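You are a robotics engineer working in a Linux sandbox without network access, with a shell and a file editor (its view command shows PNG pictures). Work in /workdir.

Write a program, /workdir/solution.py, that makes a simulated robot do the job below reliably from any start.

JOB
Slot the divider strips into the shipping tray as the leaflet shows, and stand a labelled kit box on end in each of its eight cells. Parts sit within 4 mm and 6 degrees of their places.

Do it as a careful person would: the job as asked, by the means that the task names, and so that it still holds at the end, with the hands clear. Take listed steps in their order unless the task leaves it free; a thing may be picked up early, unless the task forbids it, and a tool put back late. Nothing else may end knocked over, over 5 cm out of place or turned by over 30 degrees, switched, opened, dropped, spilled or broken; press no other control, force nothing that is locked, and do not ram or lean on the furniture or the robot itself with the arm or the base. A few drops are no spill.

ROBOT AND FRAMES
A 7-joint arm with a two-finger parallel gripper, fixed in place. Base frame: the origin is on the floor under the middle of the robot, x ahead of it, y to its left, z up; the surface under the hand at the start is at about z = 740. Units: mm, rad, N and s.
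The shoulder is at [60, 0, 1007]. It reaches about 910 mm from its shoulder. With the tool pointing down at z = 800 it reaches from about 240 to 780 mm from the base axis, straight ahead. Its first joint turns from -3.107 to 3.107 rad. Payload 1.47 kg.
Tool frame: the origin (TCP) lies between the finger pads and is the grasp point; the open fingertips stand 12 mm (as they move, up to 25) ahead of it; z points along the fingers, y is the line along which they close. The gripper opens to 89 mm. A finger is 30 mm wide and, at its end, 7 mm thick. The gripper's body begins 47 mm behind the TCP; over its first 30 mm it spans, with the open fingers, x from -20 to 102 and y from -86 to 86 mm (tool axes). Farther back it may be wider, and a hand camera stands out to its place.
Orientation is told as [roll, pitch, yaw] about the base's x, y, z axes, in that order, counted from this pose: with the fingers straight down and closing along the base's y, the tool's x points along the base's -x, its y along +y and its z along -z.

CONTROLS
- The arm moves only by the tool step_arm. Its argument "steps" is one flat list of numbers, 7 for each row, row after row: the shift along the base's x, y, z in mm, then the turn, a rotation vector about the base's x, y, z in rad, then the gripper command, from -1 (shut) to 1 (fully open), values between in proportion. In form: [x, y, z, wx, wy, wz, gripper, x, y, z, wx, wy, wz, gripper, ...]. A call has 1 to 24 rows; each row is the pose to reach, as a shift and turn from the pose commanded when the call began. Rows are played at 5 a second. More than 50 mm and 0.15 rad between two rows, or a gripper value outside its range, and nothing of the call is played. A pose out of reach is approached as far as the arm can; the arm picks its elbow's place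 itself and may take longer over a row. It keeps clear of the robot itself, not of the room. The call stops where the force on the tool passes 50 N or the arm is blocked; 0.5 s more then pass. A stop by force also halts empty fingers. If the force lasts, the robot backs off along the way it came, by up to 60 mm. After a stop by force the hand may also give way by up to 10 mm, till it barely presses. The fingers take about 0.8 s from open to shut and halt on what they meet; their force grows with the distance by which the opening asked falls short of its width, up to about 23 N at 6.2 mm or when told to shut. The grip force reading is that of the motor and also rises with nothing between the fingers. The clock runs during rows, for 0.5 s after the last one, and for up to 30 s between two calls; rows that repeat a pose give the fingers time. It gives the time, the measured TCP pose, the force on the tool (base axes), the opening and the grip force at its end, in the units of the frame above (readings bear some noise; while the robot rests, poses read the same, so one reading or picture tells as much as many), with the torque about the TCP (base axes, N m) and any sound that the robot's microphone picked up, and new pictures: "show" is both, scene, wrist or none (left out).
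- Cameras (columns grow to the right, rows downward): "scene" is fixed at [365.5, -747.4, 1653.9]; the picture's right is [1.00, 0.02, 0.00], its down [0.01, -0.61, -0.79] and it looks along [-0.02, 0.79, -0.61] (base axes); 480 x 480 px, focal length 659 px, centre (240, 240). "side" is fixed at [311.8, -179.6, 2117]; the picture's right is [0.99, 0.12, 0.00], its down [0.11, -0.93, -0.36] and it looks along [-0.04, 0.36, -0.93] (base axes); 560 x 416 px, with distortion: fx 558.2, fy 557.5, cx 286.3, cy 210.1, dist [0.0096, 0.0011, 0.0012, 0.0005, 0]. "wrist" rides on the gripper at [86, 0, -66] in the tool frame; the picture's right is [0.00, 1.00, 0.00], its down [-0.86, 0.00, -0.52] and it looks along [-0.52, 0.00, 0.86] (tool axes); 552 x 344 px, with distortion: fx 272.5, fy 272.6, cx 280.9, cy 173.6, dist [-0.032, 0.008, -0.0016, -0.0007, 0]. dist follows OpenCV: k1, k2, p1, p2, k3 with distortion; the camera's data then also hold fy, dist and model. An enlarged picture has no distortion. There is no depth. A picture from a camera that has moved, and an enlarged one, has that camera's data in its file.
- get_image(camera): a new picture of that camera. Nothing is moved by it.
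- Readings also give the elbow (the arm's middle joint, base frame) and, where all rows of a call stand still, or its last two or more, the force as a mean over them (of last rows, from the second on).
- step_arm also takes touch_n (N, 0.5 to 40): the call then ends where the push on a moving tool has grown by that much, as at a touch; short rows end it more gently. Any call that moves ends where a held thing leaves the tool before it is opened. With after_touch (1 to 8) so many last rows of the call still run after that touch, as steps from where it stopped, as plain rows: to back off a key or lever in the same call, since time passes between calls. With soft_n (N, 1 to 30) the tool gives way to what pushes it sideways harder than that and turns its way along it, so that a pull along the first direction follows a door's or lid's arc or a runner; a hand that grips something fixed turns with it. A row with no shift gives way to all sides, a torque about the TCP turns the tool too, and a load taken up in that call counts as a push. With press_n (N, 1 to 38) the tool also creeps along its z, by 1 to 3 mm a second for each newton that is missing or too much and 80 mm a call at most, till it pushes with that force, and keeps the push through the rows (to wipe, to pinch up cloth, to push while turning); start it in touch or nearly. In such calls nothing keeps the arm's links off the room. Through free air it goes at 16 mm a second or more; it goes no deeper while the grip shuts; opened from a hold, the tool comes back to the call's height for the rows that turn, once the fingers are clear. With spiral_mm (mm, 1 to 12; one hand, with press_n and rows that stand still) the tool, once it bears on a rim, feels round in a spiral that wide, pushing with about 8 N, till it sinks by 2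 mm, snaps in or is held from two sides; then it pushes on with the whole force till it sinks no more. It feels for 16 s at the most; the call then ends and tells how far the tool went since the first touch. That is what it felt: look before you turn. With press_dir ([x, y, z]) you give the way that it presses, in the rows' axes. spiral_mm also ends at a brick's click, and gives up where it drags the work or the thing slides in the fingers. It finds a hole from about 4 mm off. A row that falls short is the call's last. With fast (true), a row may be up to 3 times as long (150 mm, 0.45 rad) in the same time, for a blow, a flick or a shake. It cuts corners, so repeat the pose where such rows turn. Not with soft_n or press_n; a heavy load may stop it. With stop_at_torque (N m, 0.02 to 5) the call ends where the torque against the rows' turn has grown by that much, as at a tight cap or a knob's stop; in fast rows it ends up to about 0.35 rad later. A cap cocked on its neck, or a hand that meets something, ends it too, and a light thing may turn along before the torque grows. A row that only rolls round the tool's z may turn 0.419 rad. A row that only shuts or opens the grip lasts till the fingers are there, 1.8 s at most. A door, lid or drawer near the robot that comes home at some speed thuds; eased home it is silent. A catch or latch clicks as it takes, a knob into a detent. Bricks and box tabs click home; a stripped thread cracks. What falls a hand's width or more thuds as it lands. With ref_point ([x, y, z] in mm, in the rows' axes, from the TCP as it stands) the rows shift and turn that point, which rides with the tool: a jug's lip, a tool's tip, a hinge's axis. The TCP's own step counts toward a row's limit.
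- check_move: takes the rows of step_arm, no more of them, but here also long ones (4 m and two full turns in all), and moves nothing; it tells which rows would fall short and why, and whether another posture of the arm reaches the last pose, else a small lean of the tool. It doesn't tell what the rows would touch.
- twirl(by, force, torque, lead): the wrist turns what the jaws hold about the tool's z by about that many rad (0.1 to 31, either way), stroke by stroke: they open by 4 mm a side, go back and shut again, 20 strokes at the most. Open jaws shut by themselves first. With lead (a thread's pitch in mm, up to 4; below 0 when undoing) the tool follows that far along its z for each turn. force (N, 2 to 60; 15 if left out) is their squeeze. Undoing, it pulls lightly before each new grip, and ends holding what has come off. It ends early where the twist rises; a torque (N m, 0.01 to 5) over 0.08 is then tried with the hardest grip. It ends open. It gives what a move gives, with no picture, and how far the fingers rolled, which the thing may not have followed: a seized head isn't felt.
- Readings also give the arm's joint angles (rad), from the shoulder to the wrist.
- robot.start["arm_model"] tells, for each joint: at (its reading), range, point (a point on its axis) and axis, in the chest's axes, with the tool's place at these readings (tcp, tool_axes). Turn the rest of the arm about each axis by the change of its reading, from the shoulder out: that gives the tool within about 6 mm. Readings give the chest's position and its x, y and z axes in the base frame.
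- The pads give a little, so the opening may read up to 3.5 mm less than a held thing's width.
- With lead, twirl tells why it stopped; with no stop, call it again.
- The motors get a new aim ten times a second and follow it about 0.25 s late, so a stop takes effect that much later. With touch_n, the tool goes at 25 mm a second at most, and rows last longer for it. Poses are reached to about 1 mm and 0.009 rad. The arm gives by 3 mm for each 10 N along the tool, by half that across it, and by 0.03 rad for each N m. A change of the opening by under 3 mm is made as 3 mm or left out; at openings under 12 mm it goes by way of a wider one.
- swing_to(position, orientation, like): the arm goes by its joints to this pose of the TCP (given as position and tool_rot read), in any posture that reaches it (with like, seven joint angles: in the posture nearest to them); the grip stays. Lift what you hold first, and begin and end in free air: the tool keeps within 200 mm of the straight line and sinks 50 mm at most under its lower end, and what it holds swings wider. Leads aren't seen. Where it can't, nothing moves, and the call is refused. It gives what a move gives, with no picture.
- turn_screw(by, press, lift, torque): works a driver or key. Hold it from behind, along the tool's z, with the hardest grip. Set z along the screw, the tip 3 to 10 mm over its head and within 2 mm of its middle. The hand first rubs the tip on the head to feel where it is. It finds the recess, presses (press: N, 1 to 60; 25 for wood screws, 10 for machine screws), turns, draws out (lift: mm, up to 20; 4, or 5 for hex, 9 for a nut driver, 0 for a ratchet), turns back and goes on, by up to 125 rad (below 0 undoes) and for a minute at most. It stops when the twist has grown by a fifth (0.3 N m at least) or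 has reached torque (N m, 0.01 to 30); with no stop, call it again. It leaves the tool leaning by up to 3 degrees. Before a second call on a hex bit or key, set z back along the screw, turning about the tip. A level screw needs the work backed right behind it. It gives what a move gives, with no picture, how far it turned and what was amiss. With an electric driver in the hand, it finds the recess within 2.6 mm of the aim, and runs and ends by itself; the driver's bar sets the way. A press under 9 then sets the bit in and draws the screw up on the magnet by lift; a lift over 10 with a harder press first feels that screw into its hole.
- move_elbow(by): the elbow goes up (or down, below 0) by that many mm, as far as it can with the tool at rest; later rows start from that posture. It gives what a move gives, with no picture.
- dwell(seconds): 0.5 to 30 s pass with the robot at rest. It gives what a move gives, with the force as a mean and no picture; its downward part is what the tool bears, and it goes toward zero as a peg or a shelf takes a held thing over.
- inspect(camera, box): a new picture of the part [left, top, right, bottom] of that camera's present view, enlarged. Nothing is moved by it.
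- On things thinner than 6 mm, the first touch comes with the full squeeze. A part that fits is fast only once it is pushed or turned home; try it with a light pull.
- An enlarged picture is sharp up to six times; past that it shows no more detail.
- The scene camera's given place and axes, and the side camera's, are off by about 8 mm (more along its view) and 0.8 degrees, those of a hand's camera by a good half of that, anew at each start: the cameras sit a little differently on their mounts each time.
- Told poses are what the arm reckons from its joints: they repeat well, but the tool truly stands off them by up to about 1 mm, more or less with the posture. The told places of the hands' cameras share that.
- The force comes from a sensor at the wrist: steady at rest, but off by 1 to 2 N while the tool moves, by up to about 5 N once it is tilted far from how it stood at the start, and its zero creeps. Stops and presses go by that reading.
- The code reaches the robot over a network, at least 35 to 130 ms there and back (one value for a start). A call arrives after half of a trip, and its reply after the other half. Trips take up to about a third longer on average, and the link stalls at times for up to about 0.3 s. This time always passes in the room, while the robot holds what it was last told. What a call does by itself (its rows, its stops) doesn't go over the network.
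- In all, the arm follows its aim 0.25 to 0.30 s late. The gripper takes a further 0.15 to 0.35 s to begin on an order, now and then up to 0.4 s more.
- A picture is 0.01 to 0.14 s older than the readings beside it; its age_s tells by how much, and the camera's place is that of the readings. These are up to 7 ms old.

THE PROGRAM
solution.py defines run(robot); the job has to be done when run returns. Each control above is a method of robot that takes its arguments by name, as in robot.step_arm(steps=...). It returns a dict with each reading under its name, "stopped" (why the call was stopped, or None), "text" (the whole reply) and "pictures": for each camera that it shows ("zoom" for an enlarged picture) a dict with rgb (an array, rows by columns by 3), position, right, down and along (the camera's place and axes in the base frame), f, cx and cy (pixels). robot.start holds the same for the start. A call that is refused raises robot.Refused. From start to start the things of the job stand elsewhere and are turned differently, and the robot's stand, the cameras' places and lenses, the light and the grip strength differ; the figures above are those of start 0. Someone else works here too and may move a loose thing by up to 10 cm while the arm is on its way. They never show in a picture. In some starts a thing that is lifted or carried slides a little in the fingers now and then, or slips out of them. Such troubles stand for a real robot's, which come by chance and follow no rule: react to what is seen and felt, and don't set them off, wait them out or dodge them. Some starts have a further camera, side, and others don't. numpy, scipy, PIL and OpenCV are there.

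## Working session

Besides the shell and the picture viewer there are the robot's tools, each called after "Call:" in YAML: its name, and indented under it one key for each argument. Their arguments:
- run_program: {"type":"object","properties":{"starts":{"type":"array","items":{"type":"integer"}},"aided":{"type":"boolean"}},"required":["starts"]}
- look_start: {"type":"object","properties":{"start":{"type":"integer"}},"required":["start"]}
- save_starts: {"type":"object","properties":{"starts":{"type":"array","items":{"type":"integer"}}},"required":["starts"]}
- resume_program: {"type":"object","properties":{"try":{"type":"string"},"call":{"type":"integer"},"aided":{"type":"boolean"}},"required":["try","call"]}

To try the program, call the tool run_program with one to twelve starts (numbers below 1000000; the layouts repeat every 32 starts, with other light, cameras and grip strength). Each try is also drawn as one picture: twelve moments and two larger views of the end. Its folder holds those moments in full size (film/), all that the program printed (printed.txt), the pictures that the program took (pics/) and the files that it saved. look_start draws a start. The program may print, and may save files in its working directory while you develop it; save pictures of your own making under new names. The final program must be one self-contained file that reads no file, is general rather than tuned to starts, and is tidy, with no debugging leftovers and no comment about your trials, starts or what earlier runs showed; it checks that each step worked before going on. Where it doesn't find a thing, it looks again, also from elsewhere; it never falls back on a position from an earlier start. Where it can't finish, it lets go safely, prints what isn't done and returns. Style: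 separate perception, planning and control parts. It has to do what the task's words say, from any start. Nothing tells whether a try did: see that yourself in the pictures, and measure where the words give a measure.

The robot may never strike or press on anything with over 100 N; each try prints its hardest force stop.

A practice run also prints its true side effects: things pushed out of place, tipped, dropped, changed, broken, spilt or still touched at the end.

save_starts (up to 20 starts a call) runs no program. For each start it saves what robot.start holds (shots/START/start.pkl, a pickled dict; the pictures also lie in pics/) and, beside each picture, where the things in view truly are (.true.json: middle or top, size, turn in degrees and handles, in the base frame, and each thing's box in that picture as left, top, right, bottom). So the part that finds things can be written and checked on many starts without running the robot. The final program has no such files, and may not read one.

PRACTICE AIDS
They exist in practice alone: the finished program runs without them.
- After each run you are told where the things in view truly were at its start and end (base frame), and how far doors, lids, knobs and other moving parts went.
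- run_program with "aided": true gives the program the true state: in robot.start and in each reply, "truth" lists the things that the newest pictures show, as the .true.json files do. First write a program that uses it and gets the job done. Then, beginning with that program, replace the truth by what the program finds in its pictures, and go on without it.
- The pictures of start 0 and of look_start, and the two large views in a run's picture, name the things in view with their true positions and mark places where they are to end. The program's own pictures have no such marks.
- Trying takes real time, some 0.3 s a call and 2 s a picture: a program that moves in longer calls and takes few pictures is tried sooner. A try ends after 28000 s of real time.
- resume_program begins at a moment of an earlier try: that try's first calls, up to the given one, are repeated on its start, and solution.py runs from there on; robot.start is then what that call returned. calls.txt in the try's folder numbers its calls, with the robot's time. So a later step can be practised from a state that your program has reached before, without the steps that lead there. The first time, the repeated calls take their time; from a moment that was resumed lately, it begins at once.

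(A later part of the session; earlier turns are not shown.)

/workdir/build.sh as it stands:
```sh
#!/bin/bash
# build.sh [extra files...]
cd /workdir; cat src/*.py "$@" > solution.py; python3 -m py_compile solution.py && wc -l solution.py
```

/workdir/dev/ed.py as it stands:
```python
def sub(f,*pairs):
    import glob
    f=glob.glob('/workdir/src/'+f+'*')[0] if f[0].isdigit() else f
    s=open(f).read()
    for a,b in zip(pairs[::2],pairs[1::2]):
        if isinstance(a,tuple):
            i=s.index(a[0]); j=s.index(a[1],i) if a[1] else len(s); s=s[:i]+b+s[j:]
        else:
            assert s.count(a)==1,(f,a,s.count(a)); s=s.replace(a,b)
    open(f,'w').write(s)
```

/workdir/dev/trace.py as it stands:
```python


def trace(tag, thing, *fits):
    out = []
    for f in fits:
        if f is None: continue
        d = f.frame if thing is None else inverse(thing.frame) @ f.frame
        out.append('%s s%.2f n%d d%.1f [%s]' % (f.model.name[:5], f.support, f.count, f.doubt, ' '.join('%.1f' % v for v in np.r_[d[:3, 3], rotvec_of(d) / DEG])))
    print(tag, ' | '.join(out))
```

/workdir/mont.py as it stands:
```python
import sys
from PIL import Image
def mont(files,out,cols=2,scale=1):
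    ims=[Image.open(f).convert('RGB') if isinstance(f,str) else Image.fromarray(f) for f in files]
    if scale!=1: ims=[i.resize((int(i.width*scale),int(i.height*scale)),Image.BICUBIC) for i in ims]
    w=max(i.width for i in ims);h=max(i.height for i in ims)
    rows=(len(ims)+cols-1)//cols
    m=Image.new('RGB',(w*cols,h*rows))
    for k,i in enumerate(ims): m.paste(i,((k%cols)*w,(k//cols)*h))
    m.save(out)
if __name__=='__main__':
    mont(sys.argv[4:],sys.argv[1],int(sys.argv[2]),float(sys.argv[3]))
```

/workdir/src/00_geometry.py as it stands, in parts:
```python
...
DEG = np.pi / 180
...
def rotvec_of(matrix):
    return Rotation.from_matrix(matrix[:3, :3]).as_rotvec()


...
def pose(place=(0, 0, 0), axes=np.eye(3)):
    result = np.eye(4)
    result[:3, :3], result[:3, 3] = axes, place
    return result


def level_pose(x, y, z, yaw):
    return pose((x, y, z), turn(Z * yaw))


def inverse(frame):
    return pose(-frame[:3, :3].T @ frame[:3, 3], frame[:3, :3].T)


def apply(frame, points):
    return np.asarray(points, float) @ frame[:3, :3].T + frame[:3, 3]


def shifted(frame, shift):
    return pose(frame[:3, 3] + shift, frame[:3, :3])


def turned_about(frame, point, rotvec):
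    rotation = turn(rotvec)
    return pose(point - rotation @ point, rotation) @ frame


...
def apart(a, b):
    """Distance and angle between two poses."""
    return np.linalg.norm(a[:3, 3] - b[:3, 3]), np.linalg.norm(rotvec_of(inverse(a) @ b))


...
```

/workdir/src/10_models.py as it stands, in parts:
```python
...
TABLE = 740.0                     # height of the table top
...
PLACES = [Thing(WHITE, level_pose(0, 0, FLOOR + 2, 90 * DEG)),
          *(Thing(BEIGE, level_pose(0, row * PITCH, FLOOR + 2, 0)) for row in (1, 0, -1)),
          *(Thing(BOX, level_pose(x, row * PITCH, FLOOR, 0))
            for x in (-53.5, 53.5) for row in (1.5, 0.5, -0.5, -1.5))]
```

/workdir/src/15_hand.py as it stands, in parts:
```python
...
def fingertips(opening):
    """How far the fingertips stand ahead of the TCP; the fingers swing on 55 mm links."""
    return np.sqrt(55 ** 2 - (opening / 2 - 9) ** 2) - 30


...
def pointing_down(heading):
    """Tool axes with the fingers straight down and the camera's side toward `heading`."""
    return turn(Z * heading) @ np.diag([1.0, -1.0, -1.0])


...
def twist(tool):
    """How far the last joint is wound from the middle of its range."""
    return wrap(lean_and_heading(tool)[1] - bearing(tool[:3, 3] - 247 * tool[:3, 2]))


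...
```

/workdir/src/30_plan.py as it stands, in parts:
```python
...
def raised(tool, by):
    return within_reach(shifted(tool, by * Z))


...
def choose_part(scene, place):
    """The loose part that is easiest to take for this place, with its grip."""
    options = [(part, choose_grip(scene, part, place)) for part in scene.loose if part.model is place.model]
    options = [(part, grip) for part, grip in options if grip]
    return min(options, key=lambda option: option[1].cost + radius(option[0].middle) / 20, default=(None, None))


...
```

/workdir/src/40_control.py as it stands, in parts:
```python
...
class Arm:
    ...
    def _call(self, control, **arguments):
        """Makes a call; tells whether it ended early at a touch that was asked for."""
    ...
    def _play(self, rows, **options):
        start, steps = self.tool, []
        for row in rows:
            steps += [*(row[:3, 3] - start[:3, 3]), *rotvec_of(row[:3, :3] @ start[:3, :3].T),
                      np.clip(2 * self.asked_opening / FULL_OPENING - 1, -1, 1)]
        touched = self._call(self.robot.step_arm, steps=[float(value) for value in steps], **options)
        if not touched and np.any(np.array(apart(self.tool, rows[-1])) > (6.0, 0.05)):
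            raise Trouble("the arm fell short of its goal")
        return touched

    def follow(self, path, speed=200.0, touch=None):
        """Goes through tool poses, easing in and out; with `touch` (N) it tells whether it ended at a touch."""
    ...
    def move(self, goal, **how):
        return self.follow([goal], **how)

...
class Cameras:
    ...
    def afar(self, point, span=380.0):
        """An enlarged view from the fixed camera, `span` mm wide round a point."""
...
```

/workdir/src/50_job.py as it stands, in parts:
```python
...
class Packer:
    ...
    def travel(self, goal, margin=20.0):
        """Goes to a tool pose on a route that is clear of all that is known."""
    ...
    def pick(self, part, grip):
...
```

Call:
resume_program:
  try: "011_start4"
  call: 183
  aided: true

```text
start 4: the program ran to its end; ended at 342 s after 14 calls; force stops 0; side effects: sh kit0 is still touched; picture: runs/014_start4/film.png
truly, at the start (base frame, mm): shipping tray middle [470.0, 316.0, 775.0], turned -42.0 degrees; white divider strip middle [591.0, 72.0, 789.0], turned -56.0 degrees; beige divider strip middle [640.0, 106.0, 789.0], turned -56.0 degrees; beige divider strip middle [690.0, 139.0, 789.0], turned -56.0 degrees; beige divider strip middle [739.0, 173.0, 789.0], turned -56.0 degrees; labelled kit box middle [267.0, 412.0, 815.0], turned -43.0 degrees; labelled kit box middle [330.0, 449.0, 815.0], turned -32.0 degrees; labelled kit box middle [378.0, 503.0, 815.0], turned -42.0 degrees; labelled kit box middle [460.0, 586.0, 815.0], turned -55.0 degrees; labelled kit box middle [144.0, 526.0, 815.0], turned -27.0 degrees; labelled kit box middle [204.0, 575.0, 815.0], turned -51.0 degrees; labelled kit box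 middle [280.0, 644.0, 815.0], turned -46.0 degrees; labelled kit box middle [354.0, 683.0, 815.0], turned 141.0 degrees
truly, at the end (base frame, mm): shipping tray middle [472.0, 318.0, 775.0], turned -42.0 degrees; white divider strip middle [473.0, 318.0, 791.0], turned 48.0 degrees; beige divider strip middle [506.0, 355.0, 791.0], turned -42.0 degrees; beige divider strip middle [472.0, 318.0, 791.0], turned -42.0 degrees; beige divider strip middle [440.0, 280.0, 791.0], turned 138.0 degrees; labelled kit box middle [665.0, -68.0, 818.0], turned -45.0 degrees; labelled kit box middle [484.0, 410.0, 820.0], turned -42.0 degrees; labelled kit box middle [378.0, 503.0, 815.0], turned -42.0 degrees; labelled kit box middle [460.0, 586.0, 815.0], turned -55.0 degrees; labelled kit box middle [144.0, 526.0, 815.0], turned -27.0 degrees; labelled kit box middle [204.0, 575.0, 815.0], turned -51.0 degrees; labelled kit box middle [280.0, 644.0, 815.0], turned -46.0 degrees; labelled kit box middle [354.0, 683.0, 815.0], turned 141.0 degrees; strip holder middle [665.0, 122.0, 751.0], turned -56.0 degrees
```

```bash
cd /workdir && d=$(ls -d runs/014*); tail -12 $d/printed.txt | cut -c1-400 | grep -v "^ *$"; tail -2 $d/calls.txt; cp $(ls $d/pics/*.png | tail -1) viz/a.png
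```

```text
  File "solution.py", line 1515, in experiment
    arm.follow([turned_about(spot, edge, -spot[:3, 0] * a * DEG) @ inverse(p.hold) for a in range(0, 50, 5)], speed=80.)
    ~~~~~~~~~~^^^^^^^^^^^^^^^^^^^^^^^^^^^^^^^^^^^^^^^^^^^^^^^^^^^^^^^^^^^^^^^^^^^^^^^^^^^^^^^^^^^^^^^^^^^^^^^^^^^^^^^^^^
  File "solution.py", line 1135, in follow
    if self._play(rows, **({"touch_n": touch} if touch else {})):
       ~~~~~~~~~~^^^^^^^^^^^^^^^^^^^^^^^^^^^^^^^^^^^^^^^^^^^^^^^
  File "solution.py", line 1119, in _play
    raise Trouble("the arm fell short of its goal")
<run_path>.Trouble: the arm fell short of its goal
cpu 3.210052051 MB 133
196 339.2 s step_arm
197 341.7 s step_arm
```

View /workdir/viz/a.png

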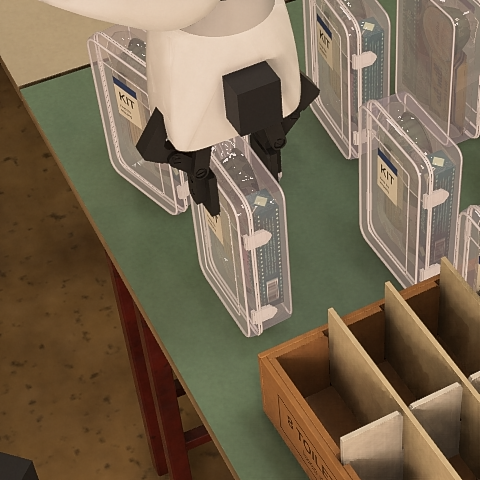

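```bash
cd /workdir && cat > dev/exp4.py <<'EOF'


RESUME = ('011_start4', 183)
def seen(p, rec, tag, at):
    p.cameras.afar(at, 300)
    t = [t for t in rec.truth if t['tilt'] > 10]
    print('H', tag, [(x['centre'], x['yaw'], x['tilt'], x['foot_top_z']) for x in t], p.arm.reading['contact_force'])
    return t
def experiment(p, rec):
    """Lay a box flat right of the holder, then roll it up."""
    arm = p.arm
    part, grip = choose_part(p.scene, PLACES[5])
    grip.tool = shifted(grip.tool, -12 * Z)
    p.pick(part, grip)
    spot = level_pose(745, -10, TABLE + 3, -45 * DEG)
    p.travel(shifted(spot, 30 * Z) @ inverse(p.hold))
    edge = apply(spot, -21 * Y)
    arm.follow([turned_about(spot, edge, spot[:3, 0] * a * DEG) @ inverse(p.hold) for a in range(0, 50, 5)], speed=80.)
    arm.grip(89)
    arm.move(arm.tool @ pose(-60 * Z))
    p.held = None; p.scene.loose.remove(part)
    arm.move(shifted(arm.tool, 80 * Z))
    at = np.array([690, -70, 780.])
    t = seen(p, rec, 'flat', at)[0]
    # frame at the pivot edge: y toward the near side, x along the edge
    base = level_pose(*t['centre'][:2], TABLE, -135 * DEG) @ pose(-49 * Y)
    roll = 9 * DEG
    tip = fingertips(88.8)
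    tool = pose((0, 98 - 44.4, 28 + tip), pointing_down(0))
    tool = turned_about(tool, np.array([0, 98., 28]), -roll * X)
    print('H twist', twist(base @ tool))
    p.travel(base @ shifted(tool, (0, 5, 40)))
    arm.move(base @ shifted(tool, (0, 5, 5)), touch=4.)
    arm.move(base @ shifted(tool, (0, -3, 5)), touch=4.)
    arm.move(base @ shifted(tool, (0, -3, -6)), speed=10., touch=3.)
    t = seen(p, rec, 'set', at)[0]
    edge = apply(base, -3 * Y)
    start = shifted(arm.tool, -2.5 * Z)
    for a0, a1 in ((0, 15), (15, 35), (35, 55), (55, 70), (70, 78)):
        arm.follow([turned_about(start, edge, base[:3, 0] * a * DEG) for a in np.linspace(a0, a1, 6)], speed=30.)
        seen(p, rec, f'roll {a1}', at)
    arm.move(arm.tool @ pose(-50 * Z), speed=30.)
    seen(p, rec, 'end', at)
EOF
./build.sh dev/trace.py dev/exp4.py dev/harness.py
```

```text
1608 solution.py
```

Call:
resume_program:
  try: "011_start4"
  call: 183
  aided: true

```text
start 4: the program ran to its end; ended at 375 s after 33 calls; force stops 0; side effects: sh rest is still touched; picture: runs/015_start4/film.png
truly, at the start (base frame, mm): shipping tray middle [470.0, 316.0, 775.0], turned -42.0 degrees; white divider strip middle [591.0, 72.0, 789.0], turned -56.0 degrees; beige divider strip middle [640.0, 106.0, 789.0], turned -56.0 degrees; beige divider strip middle [690.0, 139.0, 789.0], turned -56.0 degrees; beige divider strip middle [739.0, 173.0, 789.0], turned -56.0 degrees; labelled kit box middle [267.0, 412.0, 815.0], turned -43.0 degrees; labelled kit box middle [330.0, 449.0, 815.0], turned -32.0 degrees; labelled kit box middle [378.0, 503.0, 815.0], turned -42.0 degrees; labelled kit box middle [460.0, 586.0, 815.0], turned -55.0 degrees; labelled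 kit box middle [144.0, 526.0, 815.0], turned -27.0 degrees; labelled kit box middle [204.0, 575.0, 815.0], turned -51.0 degrees; labelled kit box middle [280.0, 644.0, 815.0], turned -46.0 degrees; labelled kit box middle [354.0, 683.0, 815.0], turned 141.0 degrees
truly, at the end (base frame, mm): shipping tray middle [472.0, 318.0, 775.0], turned -42.0 degrees; white divider strip middle [473.0, 318.0, 791.0], turned 48.0 degrees; beige divider strip middle [506.0, 355.0, 791.0], turned -42.0 degrees; beige divider strip middle [472.0, 318.0, 791.0], turned -42.0 degrees; beige divider strip middle [440.0, 280.0, 791.0], turned 138.0 degrees; labelled kit box middle [690.0, -36.0, 761.0], turned -45.0 degrees; labelled kit box middle [484.0, 410.0, 820.0], turned -42.0 degrees; labelled kit box middle [378.0, 503.0, 815.0], turned -42.0 degrees; labelled kit box middle [460.0, 586.0, 815.0], turned -55.0 degrees; labelled kit box middle [144.0, 526.0, 815.0], turned -27.0 degrees; labelled kit box middle [204.0, 575.0, 815.0], turned -51.0 degrees; labelled kit box middle [280.0, 644.0, 815.0], turned -46.0 degrees; labelled kit box middle [354.0, 683.0, 815.0], turned 141.0 degrees; strip holder middle [665.0, 123.0, 751.0], turned -56.0 degrees
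```

```bash
cd /workdir && d=$(ls -d runs/015*); grep -E "^H |CRASH|Error|Trouble" $d/printed.txt; tail -1 $d/calls.txt; ls $d/pics/*.png | tail -8 | xargs python3 mont.py viz/a.png 4 0.7
```

```text
H flat [([703.0, -49.0, 761.0], -44.0, 90, [740.0, 782.0])] [-0.1, 0.2, 1.2]
H twist -2.2363814194952094
H set [([701.0, -46.0, 761.0], -45.0, 90, [740.0, 782.0])] [-0.5, 0.9, 0.1]
H roll 15 [([696.0, -42.0, 761.0], -45.0, 90, [740.0, 782.0])] [0.1, 0.0, 1.6]
H roll 35 [([690.0, -36.0, 761.0], -45.0, 90, [740.0, 782.0])] [-0.8, -1.4, 2.9]
H roll 55 [([690.0, -36.0, 761.0], -45.0, 90, [740.0, 782.0])] [-1.4, -1.6, 0.5]
H roll 70 [([690.0, -36.0, 761.0], -45.0, 90, [740.0, 782.0])] [-2.4, -2.2, 4.1]
CRASH Traceback (most recent call last):
    raise Trouble("the arm fell short of its goal")
<run_path>.Trouble: the arm fell short of its goal
216 375.1 s step_arm
```

View /workdir/viz/a.png

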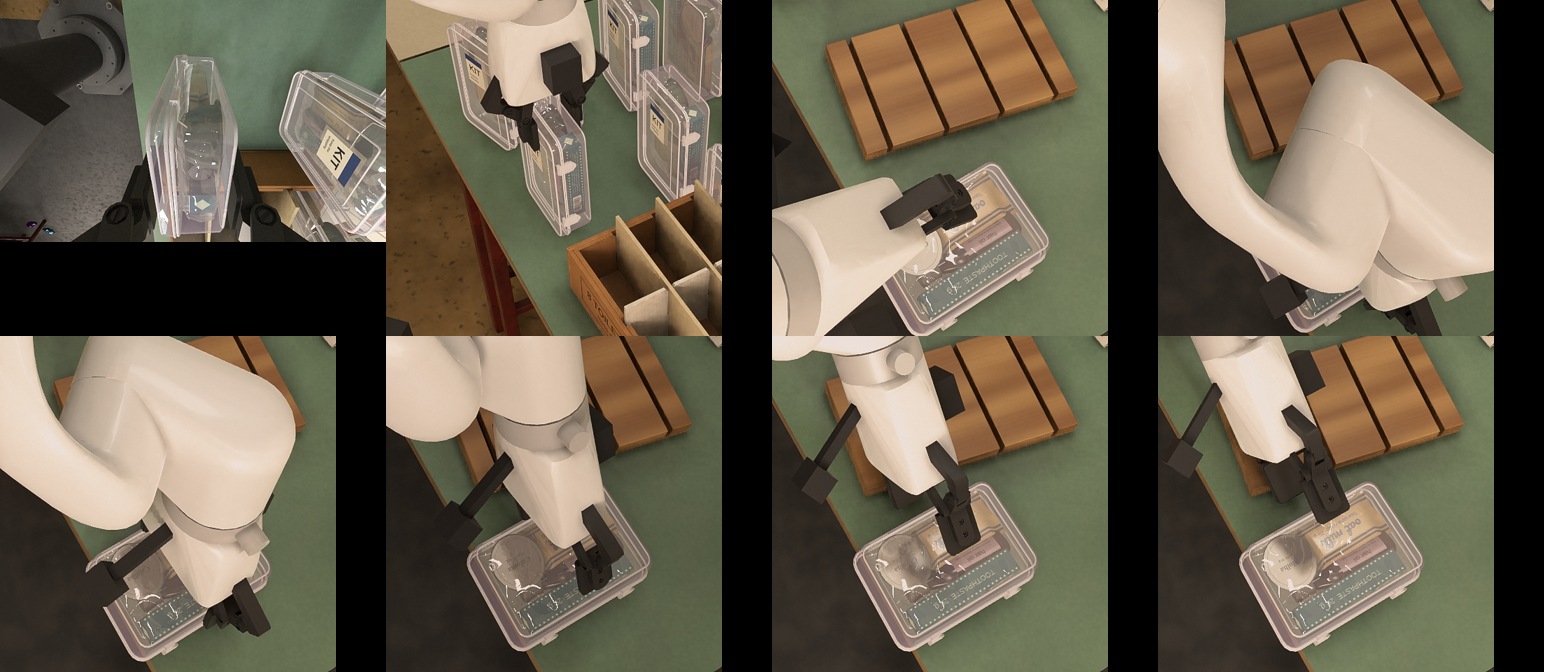

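```bash
cd /workdir && grep -B8 "H set" runs/015_start4/printed.txt | cut -c1-130; python3 - <<'EOF'
s=open('/workdir/dev/exp4.py').read()
s=s.replace("roll = 9 * DEG","roll = 6 * DEG").replace("28 + tip","32.7 + tip").replace("98., 28]","98., 32.7]")
i=s.index("    arm.move(base @ shifted(tool, (0, -3, -6))")
s=s[:i]+'''    arm._play([arm.tool] * 5, press_n=12., press_dir=[0, 0, -1])
    t = seen(p, rec, 'set', at)[0]
    edge = apply(base, -3 * Y)
    start = arm.tool
    side = np.sign(start[:3, 1] @ base[:3, 1])
    def at_angle(a):
        opening = 88.8 - 3.2 * np.ceil(min(a, 30) / 8)
        t = start @ pose((0, side * (88.8 - opening) / 2, fingertips(88.8) - fingertips(opening)))
        return shifted(turned_about(t, edge, base[:3, 0] * a * DEG), -base[:3, 1] * min(a, 30) * 0.4), opening
    for a0, a1 in ((0, 15), (15, 35), (35, 55), (55, 70)):
        first, steps = at_angle(a0)[0], []
        for a in np.linspace(a0, a1, 13)[1:]:
            row, o = at_angle(a)
            steps += [*(row[:3, 3] - first[:3, 3]), *rotvec_of(row[:3, :3] @ first[:3, :3].T), 2 * o / 89 - 1]
        arm.asked_opening = o
        arm._call(rec.step_arm, steps=[float(v) for v in steps], press_n=12., press_dir=[0, 0, -1])
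        seen(p, rec, f'roll {a1} {arm.opening}', at)
    arm.move(shifted(arm.tool, -50 * base[:3, 1] + 15 * Z), speed=30.)
    seen(p, rec, 'end', at)
'''
s=s.replace("level_pose(745, -10,","level_pose(770, -35,")
open('/workdir/dev/exp4.py','w').write(s)
EOF
./build.sh dev/trace.py dev/exp4.py dev/harness.py
```

```text
  #200 t349 [638.0, -115.6, 981.2] [0.796, 0.005, -0.789] [-0.1, 0.2, 1.2] 88.8 
H flat [([703.0, -49.0, 761.0], -44.0, 90, [740.0, 782.0])] [-0.1, 0.2, 1.2]
H twist -2.2363814194952094
  #202 t354 [675.5, -88.6, 903.6] [-0.342, 0.218, 3.105] [0.1, 0.7, 0.9] 88.8 
  #203 t359 [711.3, -57.0, 827.2] [0.16, 0.003, 0.785] [-0.6, 1.0, -0.2] 88.8 
  #204 t361 [710.8, -58.1, 791.5] [0.16, 0.003, 0.785] [-0.5, 0.9, -0.3] 88.8 
  #205 t362 [705.8, -51.5, 792.4] [0.148, 0.0, 0.785] [-0.1, 0.9, -0.5] 88.8 
  #206 t364 [706.4, -51.9, 786.7] [0.157, -0.003, 0.785] [-0.5, 0.9, 0.1] 88.8 row 5: the force on the tool changed by as much a
H set [([701.0, -46.0, 761.0], -45.0, 90, [740.0, 782.0])] [-0.5, 0.9, 0.1]
1618 solution.py
```

Call:
resume_program:
  try: "011_start4"
  call: 183
  aided: true

```text
start 4: the program ran to its end; ended at 363 s after 23 calls; force stops 0; side effects: sh kit0 is still touched; picture: runs/016_start4/film.png
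truly, at the start (base frame, mm): shipping tray middle [470.0, 316.0, 775.0], turned -42.0 degrees; white divider strip middle [591.0, 72.0, 789.0], turned -56.0 degrees; beige divider strip middle [640.0, 106.0, 789.0], turned -56.0 degrees; beige divider strip middle [690.0, 139.0, 789.0], turned -56.0 degrees; beige divider strip middle [739.0, 173.0, 789.0], turned -56.0 degrees; labelled kit box middle [267.0, 412.0, 815.0], turned -43.0 degrees; labelled kit box middle [330.0, 449.0, 815.0], turned -32.0 degrees; labelled kit box middle [378.0, 503.0, 815.0], turned -42.0 degrees; labelled kit box middle [460.0, 586.0, 815.0], turned -55.0 degrees; labelled kit box middle [144.0, 526.0, 815.0], turned -27.0 degrees; labelled kit box middle [204.0, 575.0, 815.0], turned -51.0 degrees; labelled kit box middle [280.0, 644.0, 815.0], turned -46.0 degrees; labelled kit box middle [354.0, 683.0, 815.0], turned 141.0 degrees
truly, at the end (base frame, mm): shipping tray middle [472.0, 318.0, 775.0], turned -42.0 degrees; white divider strip middle [473.0, 318.0, 791.0], turned 48.0 degrees; beige divider strip middle [506.0, 355.0, 791.0], turned -42.0 degrees; beige divider strip middle [472.0, 318.0, 791.0], turned -42.0 degrees; beige divider strip middle [440.0, 280.0, 791.0], turned 138.0 degrees; labelled kit box middle [717.0, -81.0, 761.0], turned -45.0 degrees; labelled kit box middle [484.0, 410.0, 820.0], turned -42.0 degrees; labelled kit box middle [378.0, 503.0, 815.0], turned -42.0 degrees; labelled kit box middle [460.0, 586.0, 815.0], turned -55.0 degrees; labelled kit box middle [144.0, 526.0, 815.0], turned -27.0 degrees; labelled kit box middle [204.0, 575.0, 815.0], turned -51.0 degrees; labelled kit box middle [280.0, 644.0, 815.0], turned -46.0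 degrees; labelled kit box middle [354.0, 683.0, 815.0], turned 141.0 degrees; strip holder middle [665.0, 122.0, 751.0], turned -56.0 degrees
```

```bash
cd /workdir && d=$(ls -d runs/016*); grep -E "^H |CRASH|Error|Trouble" $d/printed.txt; tail -1 $d/calls.txt; ls $d/pics/*.png | tail -6 | xargs python3 mont.py viz/a.png 6 0.5
```

```text
H flat [([719.0, -83.0, 761.0], -45.0, 90, [740.0, 782.0])] [-0.4, 0.4, 1.1]
H twist -2.202517254064147
CRASH Traceback (most recent call last):
    raise Trouble("the arm fell short of its goal")
<run_path>.Trouble: the arm fell short of its goal
206 363.0 s step_arm
```

View /workdir/viz/a.png

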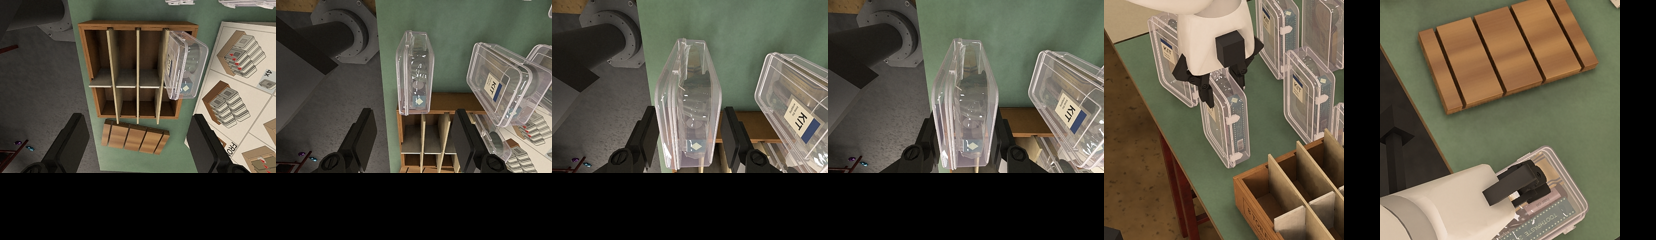

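```bash
cd /workdir && grep -B3 "CRASH" runs/016_start4/printed.txt | cut -c1-130; python3 - <<'EOF'
exec(open('/workdir/dev/ed.py').read())
sub('40','if not touched and np.any','if not touched and "press_n" not in options and np.any')
EOF
./build.sh dev/trace.py dev/exp4.py dev/harness.py
```

```text
  #204 t360 [726.7, -90.4, 794.0] [0.1, 0.003, 0.782] [-0.9, 0.5, -0.2] 88.8 
  #205 t361 [721.1, -86.0, 794.5] [0.107, 0.0, 0.782] [-0.1, 0.3, -0.5] 88.8 
  #206 t363 [722.3, -85.5, 788.1] [0.115, -0.005, 0.784] [-3.3, 1.3, 10.4] 89.2 
CRASH Traceback (most recent call last):
1618 solution.py
```

Call:
resume_program:
  try: "011_start4"
  call: 183
  aided: true

```text
start 4: the program ran to its end; ended at 370 s after 27 calls; force stops 0; side effects: none; picture: runs/017_start4/film.png
truly, at the start (base frame, mm): shipping tray middle [470.0, 316.0, 775.0], turned -42.0 degrees; white divider strip middle [591.0, 72.0, 789.0], turned -56.0 degrees; beige divider strip middle [640.0, 106.0, 789.0], turned -56.0 degrees; beige divider strip middle [690.0, 139.0, 789.0], turned -56.0 degrees; beige divider strip middle [739.0, 173.0, 789.0], turned -56.0 degrees; labelled kit box middle [267.0, 412.0, 815.0], turned -43.0 degrees; labelled kit box middle [330.0, 449.0, 815.0], turned -32.0 degrees; labelled kit box middle [378.0, 503.0, 815.0], turned -42.0 degrees; labelled kit box middle [460.0, 586.0, 815.0], turned -55.0 degrees; labelled kit box middle [144.0, 526.0, 815.0], turned -27.0 degrees; labelled kit box middle [204.0, 575.0, 815.0], turned -51.0 degrees; labelled kit box middle [280.0, 644.0, 815.0], turned -46.0 degrees; labelled kit box middle [354.0, 683.0, 815.0], turned 141.0 degrees
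truly, at the end (base frame, mm): shipping tray middle [472.0, 318.0, 775.0], turned -42.0 degrees; white divider strip middle [473.0, 318.0, 791.0], turned 48.0 degrees; beige divider strip middle [506.0, 355.0, 791.0], turned -42.0 degrees; beige divider strip middle [472.0, 318.0, 791.0], turned -42.0 degrees; beige divider strip middle [440.0, 280.0, 791.0], turned 138.0 degrees; labelled kit box middle [711.0, -52.0, 761.0], turned -47.0 degrees; labelled kit box middle [484.0, 410.0, 820.0], turned -42.0 degrees; labelled kit box middle [378.0, 503.0, 815.0], turned -42.0 degrees; labelled kit box middle [460.0, 586.0, 815.0], turned -55.0 degrees; labelled kit box middle [144.0, 526.0, 815.0], turned -27.0 degrees; labelled kit box middle [204.0, 575.0, 815.0], turned -51.0 degrees; labelled kit box middle [280.0, 644.0, 815.0], turned -46.0 degrees; labelled kit box middle [354.0, 683.0, 815.0], turned 141.0 degrees; strip holder middle [665.0, 122.0, 751.0], turned -56.0 degrees
```

```bash
cd /workdir && d=$(ls -d runs/017*); grep -A30 "^H twist" $d/printed.txt | grep -v "^ *$" | cut -c1-130; ls $d/pics/*.png | tail -6 | xargs python3 mont.py viz/a.png 6 0.5
```

```text
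H twist -2.217446751057988
  #202 t353 [701.8, -113.1, 904.9] [-0.321, 0.243, 3.098] [-0.4, 0.4, 1.0] 88.8 
  #203 t358 [736.6, -81.9, 830.5] [0.103, -0.004, 0.787] [-0.8, 0.7, -0.2] 88.8 
  #204 t360 [736.4, -82.4, 793.9] [0.104, -0.003, 0.789] [-0.5, 0.8, -0.2] 88.8 
  #205 t362 [731.7, -75.9, 794.2] [0.106, 0.004, 0.78] [-0.1, 0.5, -0.3] 88.8 
  #206 t363 [732.4, -76.2, 788.5] [0.113, -0.002, 0.78] [-2.5, 0.3, 10.3] 89.2 
H set [([727.0, -72.0, 761.0], -45.0, 90, [740.0, 782.0])] [-2.5, 0.3, 10.3]
  #208 t367 [720.9, -62.3, 799.6] [-0.152, -0.005, 0.778] [-0.2, 0.2, 10.4] 88.0 
H roll 15 88.0 [([719.0, -61.0, 771.0], -45.0, 90, [739.0, 802.0])] [-0.2, 0.2, 10.4]
  #210 t370 [709.5, -50.6, 814.7] [-0.366, -0.009, 0.778] [-0.5, 0.5, 1.3] 75.6 row 9: the held thing left the tool; the commande
CRASH Traceback (most recent call last):
  File "solution.py", line 1611, in run
    if 'experiment' in g: experiment(p, rec)
                          ~~~~~~~~~~^^^^^^^^
  File "solution.py", line 1552, in experiment
    arm._call(rec.step_arm, steps=[float(v) for v in steps], press_n=12., press_dir=[0, 0, -1])
    ~~~~~~~~~^^^^^^^^^^^^^^^^^^^^^^^^^^^^^^^^^^^^^^^^^^^^^^^^^^^^^^^^^^^^^^^^^^^^^^^^^^^^^^^^^^
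  File "solution.py", line 1109, in _call
    raise Trouble(f"the arm {stopped}")
<run_path>.Trouble: the arm stopped in row 9: the held thing left the tool; the commanded pose is now the measured one
cpu 3.048906374 MB 133
```

View /workdir/viz/a.png

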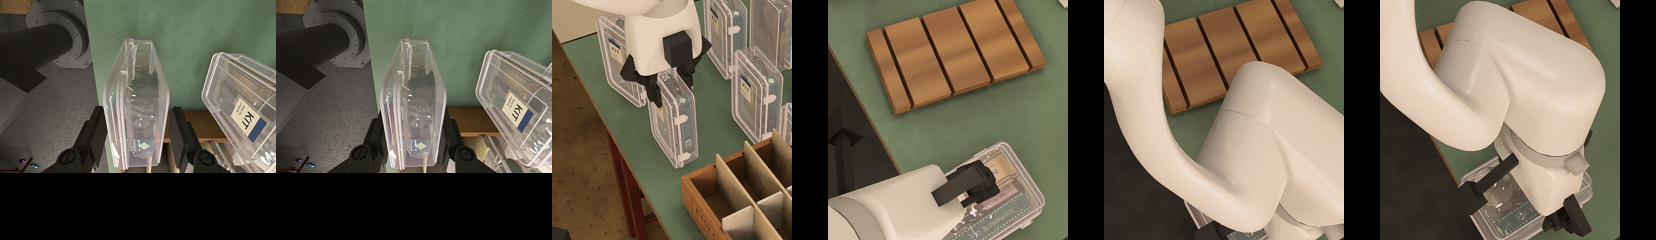

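```bash
cd /workdir && python3 - <<'EOF'
s=open('/workdir/dev/exp4.py').read()
i=s.index("    t = seen(p, rec, 'flat', at)[0]")
s=s[:i]+'''    for roll, squeeze, push in ((10, 0, 0.3), (10, 3.5, 0.3), (14, 3.5, 0.0)):
        try: attempt(p, rec, at, roll * DEG, squeeze, push)
        except Trouble as e: print('H', e)
        arm.asked_opening = 89
        arm.move(shifted(arm.tool, 70 * Z))
        t = seen(p, rec, 'after', at)[0]
        if t['foot_top_z'][1] > 830:
            base = level_pose(*t['centre'][:2], TABLE, -135 * DEG)
            tool = base @ pose((0, 0, 98), pointing_down(0))
            p.travel(shifted(tool, 100 * Z)); arm.move(tool); arm.grip(0)
            arm.follow([shifted(turned_about(tool, apply(base, 21 * Y), -base[:3, 0] * a * DEG), 2 * Z + a * 0.3 * base[:3, 1]) for a in range(0, 36, 5)], speed=80.)
            arm.grip(89); arm.move(raised(arm.tool, 50))
def attempt(p, rec, at, roll, squeeze, push):
    arm = p.arm
    t = seen(p, rec, 'flat', at)[0]
    base = level_pose(*t['centre'][:2], TABLE, (t['yaw'] - 90) * DEG) @ pose(-49 * Y)
    vb = 42 - 88.8 * np.sin(roll)
    tool = turned_about(pose((0, 98 - 44.4, vb + fingertips(88.8)), pointing_down(0)), np.array([0, 98., vb]), -roll * X)
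    p.travel(base @ shifted(tool, (0, 5, 50)))
    arm.move(base @ shifted(tool, (0, 5, 5)), touch=4.)
    arm.move(base @ shifted(tool, (0, -3, 5)), touch=4.)
    arm._play([arm.tool] * 5, press_n=13., press_dir=[0, 0, -1])
    edge = apply(base, -3 * Y)
    arm.asked_opening = 89 - squeeze
    start = arm.tool
    at_angle = lambda a: shifted(turned_about(start, edge, base[:3, 0] * a * DEG), -base[:3, 1] * min(a, 30) * push)
    for a0, a1 in ((0, 15), (15, 35), (35, 55), (55, 74)):
        off = arm.tool[:3, 3] - at_angle(a0)[:3, 3]
        arm._play([shifted(at_angle(a), off) for a in np.linspace(a0, a1, 13)[1:]], press_n=13., press_dir=[0, 0, -1])
        seen(p, rec, f'roll {a1} {arm.opening}', at)
    arm.move(shifted(arm.tool, -30 * base[:3, 1] + 12 * Z), speed=30.)
    seen(p, rec, 'end', at)
    arm.move(arm.tool @ pose(-30 * Z), speed=30.)
'''
open('/workdir/dev/exp4.py','w').write(s)
EOF
./build.sh dev/trace.py dev/exp4.py dev/harness.py
```

```text
1621 solution.py
```

Call:
resume_program:
  try: "011_start4"
  call: 183
  aided: true

```text
start 4: the program ran to its end; ended at 415 s after 55 calls; force stops 0; side effects: none; picture: runs/018_start4/film.png
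truly, at the start (base frame, mm): shipping tray middle [470.0, 316.0, 775.0], turned -42.0 degrees; white divider strip middle [591.0, 72.0, 789.0], turned -56.0 degrees; beige divider strip middle [640.0, 106.0, 789.0], turned -56.0 degrees; beige divider strip middle [690.0, 139.0, 789.0], turned -56.0 degrees; beige divider strip middle [739.0, 173.0, 789.0], turned -56.0 degrees; labelled kit box middle [267.0, 412.0, 815.0], turned -43.0 degrees; labelled kit box middle [330.0, 449.0, 815.0], turned -32.0 degrees; labelled kit box middle [378.0, 503.0, 815.0], turned -42.0 degrees; labelled kit box middle [460.0, 586.0, 815.0], turned -55.0 degrees; labelled kit box middle [144.0, 526.0, 815.0], turned -27.0 degrees; labelled kit box middle [204.0, 575.0, 815.0], turned -51.0 degrees; labelled kit box middle [280.0, 644.0, 815.0], turned -46.0 degrees; labelled kit box middle [354.0, 683.0, 815.0], turned 141.0 degrees
truly, at the end (base frame, mm): shipping tray middle [472.0, 318.0, 775.0], turned -42.0 degrees; white divider strip middle [473.0, 318.0, 791.0], turned 48.0 degrees; beige divider strip middle [506.0, 355.0, 791.0], turned -42.0 degrees; beige divider strip middle [472.0, 318.0, 791.0], turned -42.0 degrees; beige divider strip middle [440.0, 280.0, 791.0], turned 138.0 degrees; labelled kit box middle [705.0, -49.0, 761.0], turned -43.0 degrees; labelled kit box middle [484.0, 410.0, 820.0], turned -42.0 degrees; labelled kit box middle [378.0, 503.0, 815.0], turned -42.0 degrees; labelled kit box middle [460.0, 586.0, 815.0], turned -55.0 degrees; labelled kit box middle [144.0, 526.0, 815.0], turned -27.0 degrees; labelled kit box middle [204.0, 575.0, 815.0], turned -51.0 degrees; labelled kit box middle [280.0, 644.0, 815.0], turned -46.0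 degrees; labelled kit box middle [354.0, 683.0, 815.0], turned 141.0 degrees; strip holder middle [665.0, 122.0, 751.0], turned -56.0 degrees
```

```bash
cd /workdir && d=$(ls -d runs/018*); grep -E "^H |CRASH|Error|Trouble" $d/printed.txt | cut -c1-130
```

```text
H flat [([728.0, -75.0, 761.0], -45.0, 90, [740.0, 782.0])] [-0.3, 0.4, 1.2]
H roll 15 90.4 [([722.0, -68.0, 770.0], -45.0, 90, [739.0, 801.0])] [1.5, -3.1, 14.9]
H roll 35 90.4 [([710.0, -54.0, 783.0], -45.0, 90, [739.0, 827.0])] [0.7, -3.4, 15.1]
H roll 55 90.4 [([697.0, -41.0, 791.0], -45.0, 90, [739.0, 842.0])] [-1.0, -3.2, 13.6]
H the arm stopped in row 9: the held thing left the tool; the commanded pose is now the measured one
H after [([721.0, -67.0, 761.0], -44.0, 90, [740.0, 782.0])] [-1.4, -1.9, 0.5]
H flat [([721.0, -67.0, 761.0], -44.0, 90, [740.0, 782.0])] [-1.4, -1.9, 0.5]
H roll 15 90.0 [([712.0, -58.0, 773.0], -43.0, 90, [739.0, 806.0])] [0.4, -1.8, 8.6]
H roll 35 85.6 [([698.0, -43.0, 786.0], -44.0, 90, [739.0, 832.0])] [-4.6, -0.8, 15.7]
H roll 55 87.2 [([685.0, -30.0, 792.0], -43.0, 90, [739.0, 845.0])] [-3.0, -0.1, 10.2]
H the arm stopped in row 4: the held thing left the tool; the commanded pose is now the measured one
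H after [([713.0, -58.0, 761.0], -44.0, 90, [740.0, 782.0])] [-1.2, -1.6, 0.6]
H flat [([713.0, -58.0, 761.0], -44.0, 90, [740.0, 782.0])] [-1.2, -1.6, 0.6]
H the arm stopped in row 12: the held thing left the tool; the commanded pose is now the measured one
H after [([705.0, -49.0, 761.0], -43.0, 90, [740.0, 782.0])] [-0.5, 0.7, -0.5]
```

```bash
cd /workdir && grep -E "left the tool" runs/018*/printed.txt | grep "#" | cut -c1-110; python3 - <<'EOF'
s=open('/workdir/dev/exp4.py').read()
i=s.index("    for a0, a1 in ((0, 15)"); j=s.index("    arm.move(shifted(arm.tool, -30 * base")
s=s[:i]+'''    for _ in range(8):
        a0 = apart(start, arm.tool)[1] / DEG
        if a0 > 77: break
        a1 = min(a0 + 30, 80)
        off = arm.tool[:3, 3] - at_angle(a0)[:3, 3]
        try: arm._play([shifted(at_angle(a), off) for a in np.linspace(a0, a1, int((a1 - a0) / 1.7) + 2)[1:]], press_n=13., press_dir=[0, 0, -1])
        except Trouble as e: print('H', str(e)[:50])
        seen(p, rec, f'roll {apart(start, arm.tool)[1] / DEG:.0f} {arm.opening}', at)
'''+s[j:]
s=s.replace("((10, 0, 0.3), (10, 3.5, 0.3), (14, 3.5, 0.0))","((13, 0, 0.3), (17, 0, 0.3), (20, 0, 0.15))").replace("level_pose(770, -35,","level_pose(775, -60,")
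open('/workdir/dev/exp4.py','w').write(s)
EOF
./build.sh dev/trace.py dev/exp4.py dev/harness.py
```

```text
  #214 t377 [674.5, -21.3, 811.0] [-0.969, -0.005, 0.787] [-2.4, -2.6, 2.3] 88.8 row 9: the held thing left th
  #228 t399 [673.5, -19.3, 818.2] [-0.829, -0.005, 0.799] [-1.5, -3.1, 4.0] 78.4 row 4: the held thing left th
  #236 t413 [710.8, -55.1, 792.7] [0.026, -0.002, 0.81] [-0.8, 0.8, 4.2] 86.8 row 12: the held thing left the 
1625 solution.py
```

Call:
resume_program:
  try: "011_start4"
  call: 183
  aided: true

```text
start 4: the program ran to its end; ended at 339 s after 13 calls; force stops 0; side effects: sh kit0 is still touched; picture: runs/019_start4/film.png
truly, at the start (base frame, mm): shipping tray middle [470.0, 316.0, 775.0], turned -42.0 degrees; white divider strip middle [591.0, 72.0, 789.0], turned -56.0 degrees; beige divider strip middle [640.0, 106.0, 789.0], turned -56.0 degrees; beige divider strip middle [690.0, 139.0, 789.0], turned -56.0 degrees; beige divider strip middle [739.0, 173.0, 789.0], turned -56.0 degrees; labelled kit box middle [267.0, 412.0, 815.0], turned -43.0 degrees; labelled kit box middle [330.0, 449.0, 815.0], turned -32.0 degrees; labelled kit box middle [378.0, 503.0, 815.0], turned -42.0 degrees; labelled kit box middle [460.0, 586.0, 815.0], turned -55.0 degrees; labelled kit box middle [144.0, 526.0, 815.0], turned -27.0 degrees; labelled kit box middle [204.0, 575.0, 815.0], turned -51.0 degrees; labelled kit box middle [280.0, 644.0, 815.0], turned -46.0 degrees; labelled kit box middle [354.0, 683.0, 815.0], turned 141.0 degrees
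truly, at the end (base frame, mm): shipping tray middle [472.0, 318.0, 775.0], turned -42.0 degrees; white divider strip middle [473.0, 318.0, 791.0], turned 48.0 degrees; beige divider strip middle [506.0, 355.0, 791.0], turned -42.0 degrees; beige divider strip middle [472.0, 318.0, 791.0], turned -42.0 degrees; beige divider strip middle [440.0, 280.0, 791.0], turned 138.0 degrees; labelled kit box middle [774.0, -60.0, 856.0], turned -45.0 degrees; labelled kit box middle [484.0, 410.0, 820.0], turned -42.0 degrees; labelled kit box middle [378.0, 503.0, 815.0], turned -42.0 degrees; labelled kit box middle [460.0, 586.0, 815.0], turned -55.0 degrees; labelled kit box middle [144.0, 526.0, 815.0], turned -27.0 degrees; labelled kit box middle [204.0, 575.0, 815.0], turned -51.0 degrees; labelled kit box middle [280.0, 644.0, 815.0], turned -46.0 degrees; labelled kit box middle [354.0, 683.0, 815.0], turned 141.0 degrees; strip holder middle [665.0, 122.0, 751.0], turned -56.0 degrees
```

```bash
cd /workdir && d=$(ls -d runs/019*); grep -E "^H |CRASH|Error|Trouble" $d/printed.txt | cut -c1-130
```

```text
CRASH Traceback (most recent call last):
    raise Trouble("the arm fell short of its goal")
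<run_path>.Trouble: the arm fell short of its goal
```

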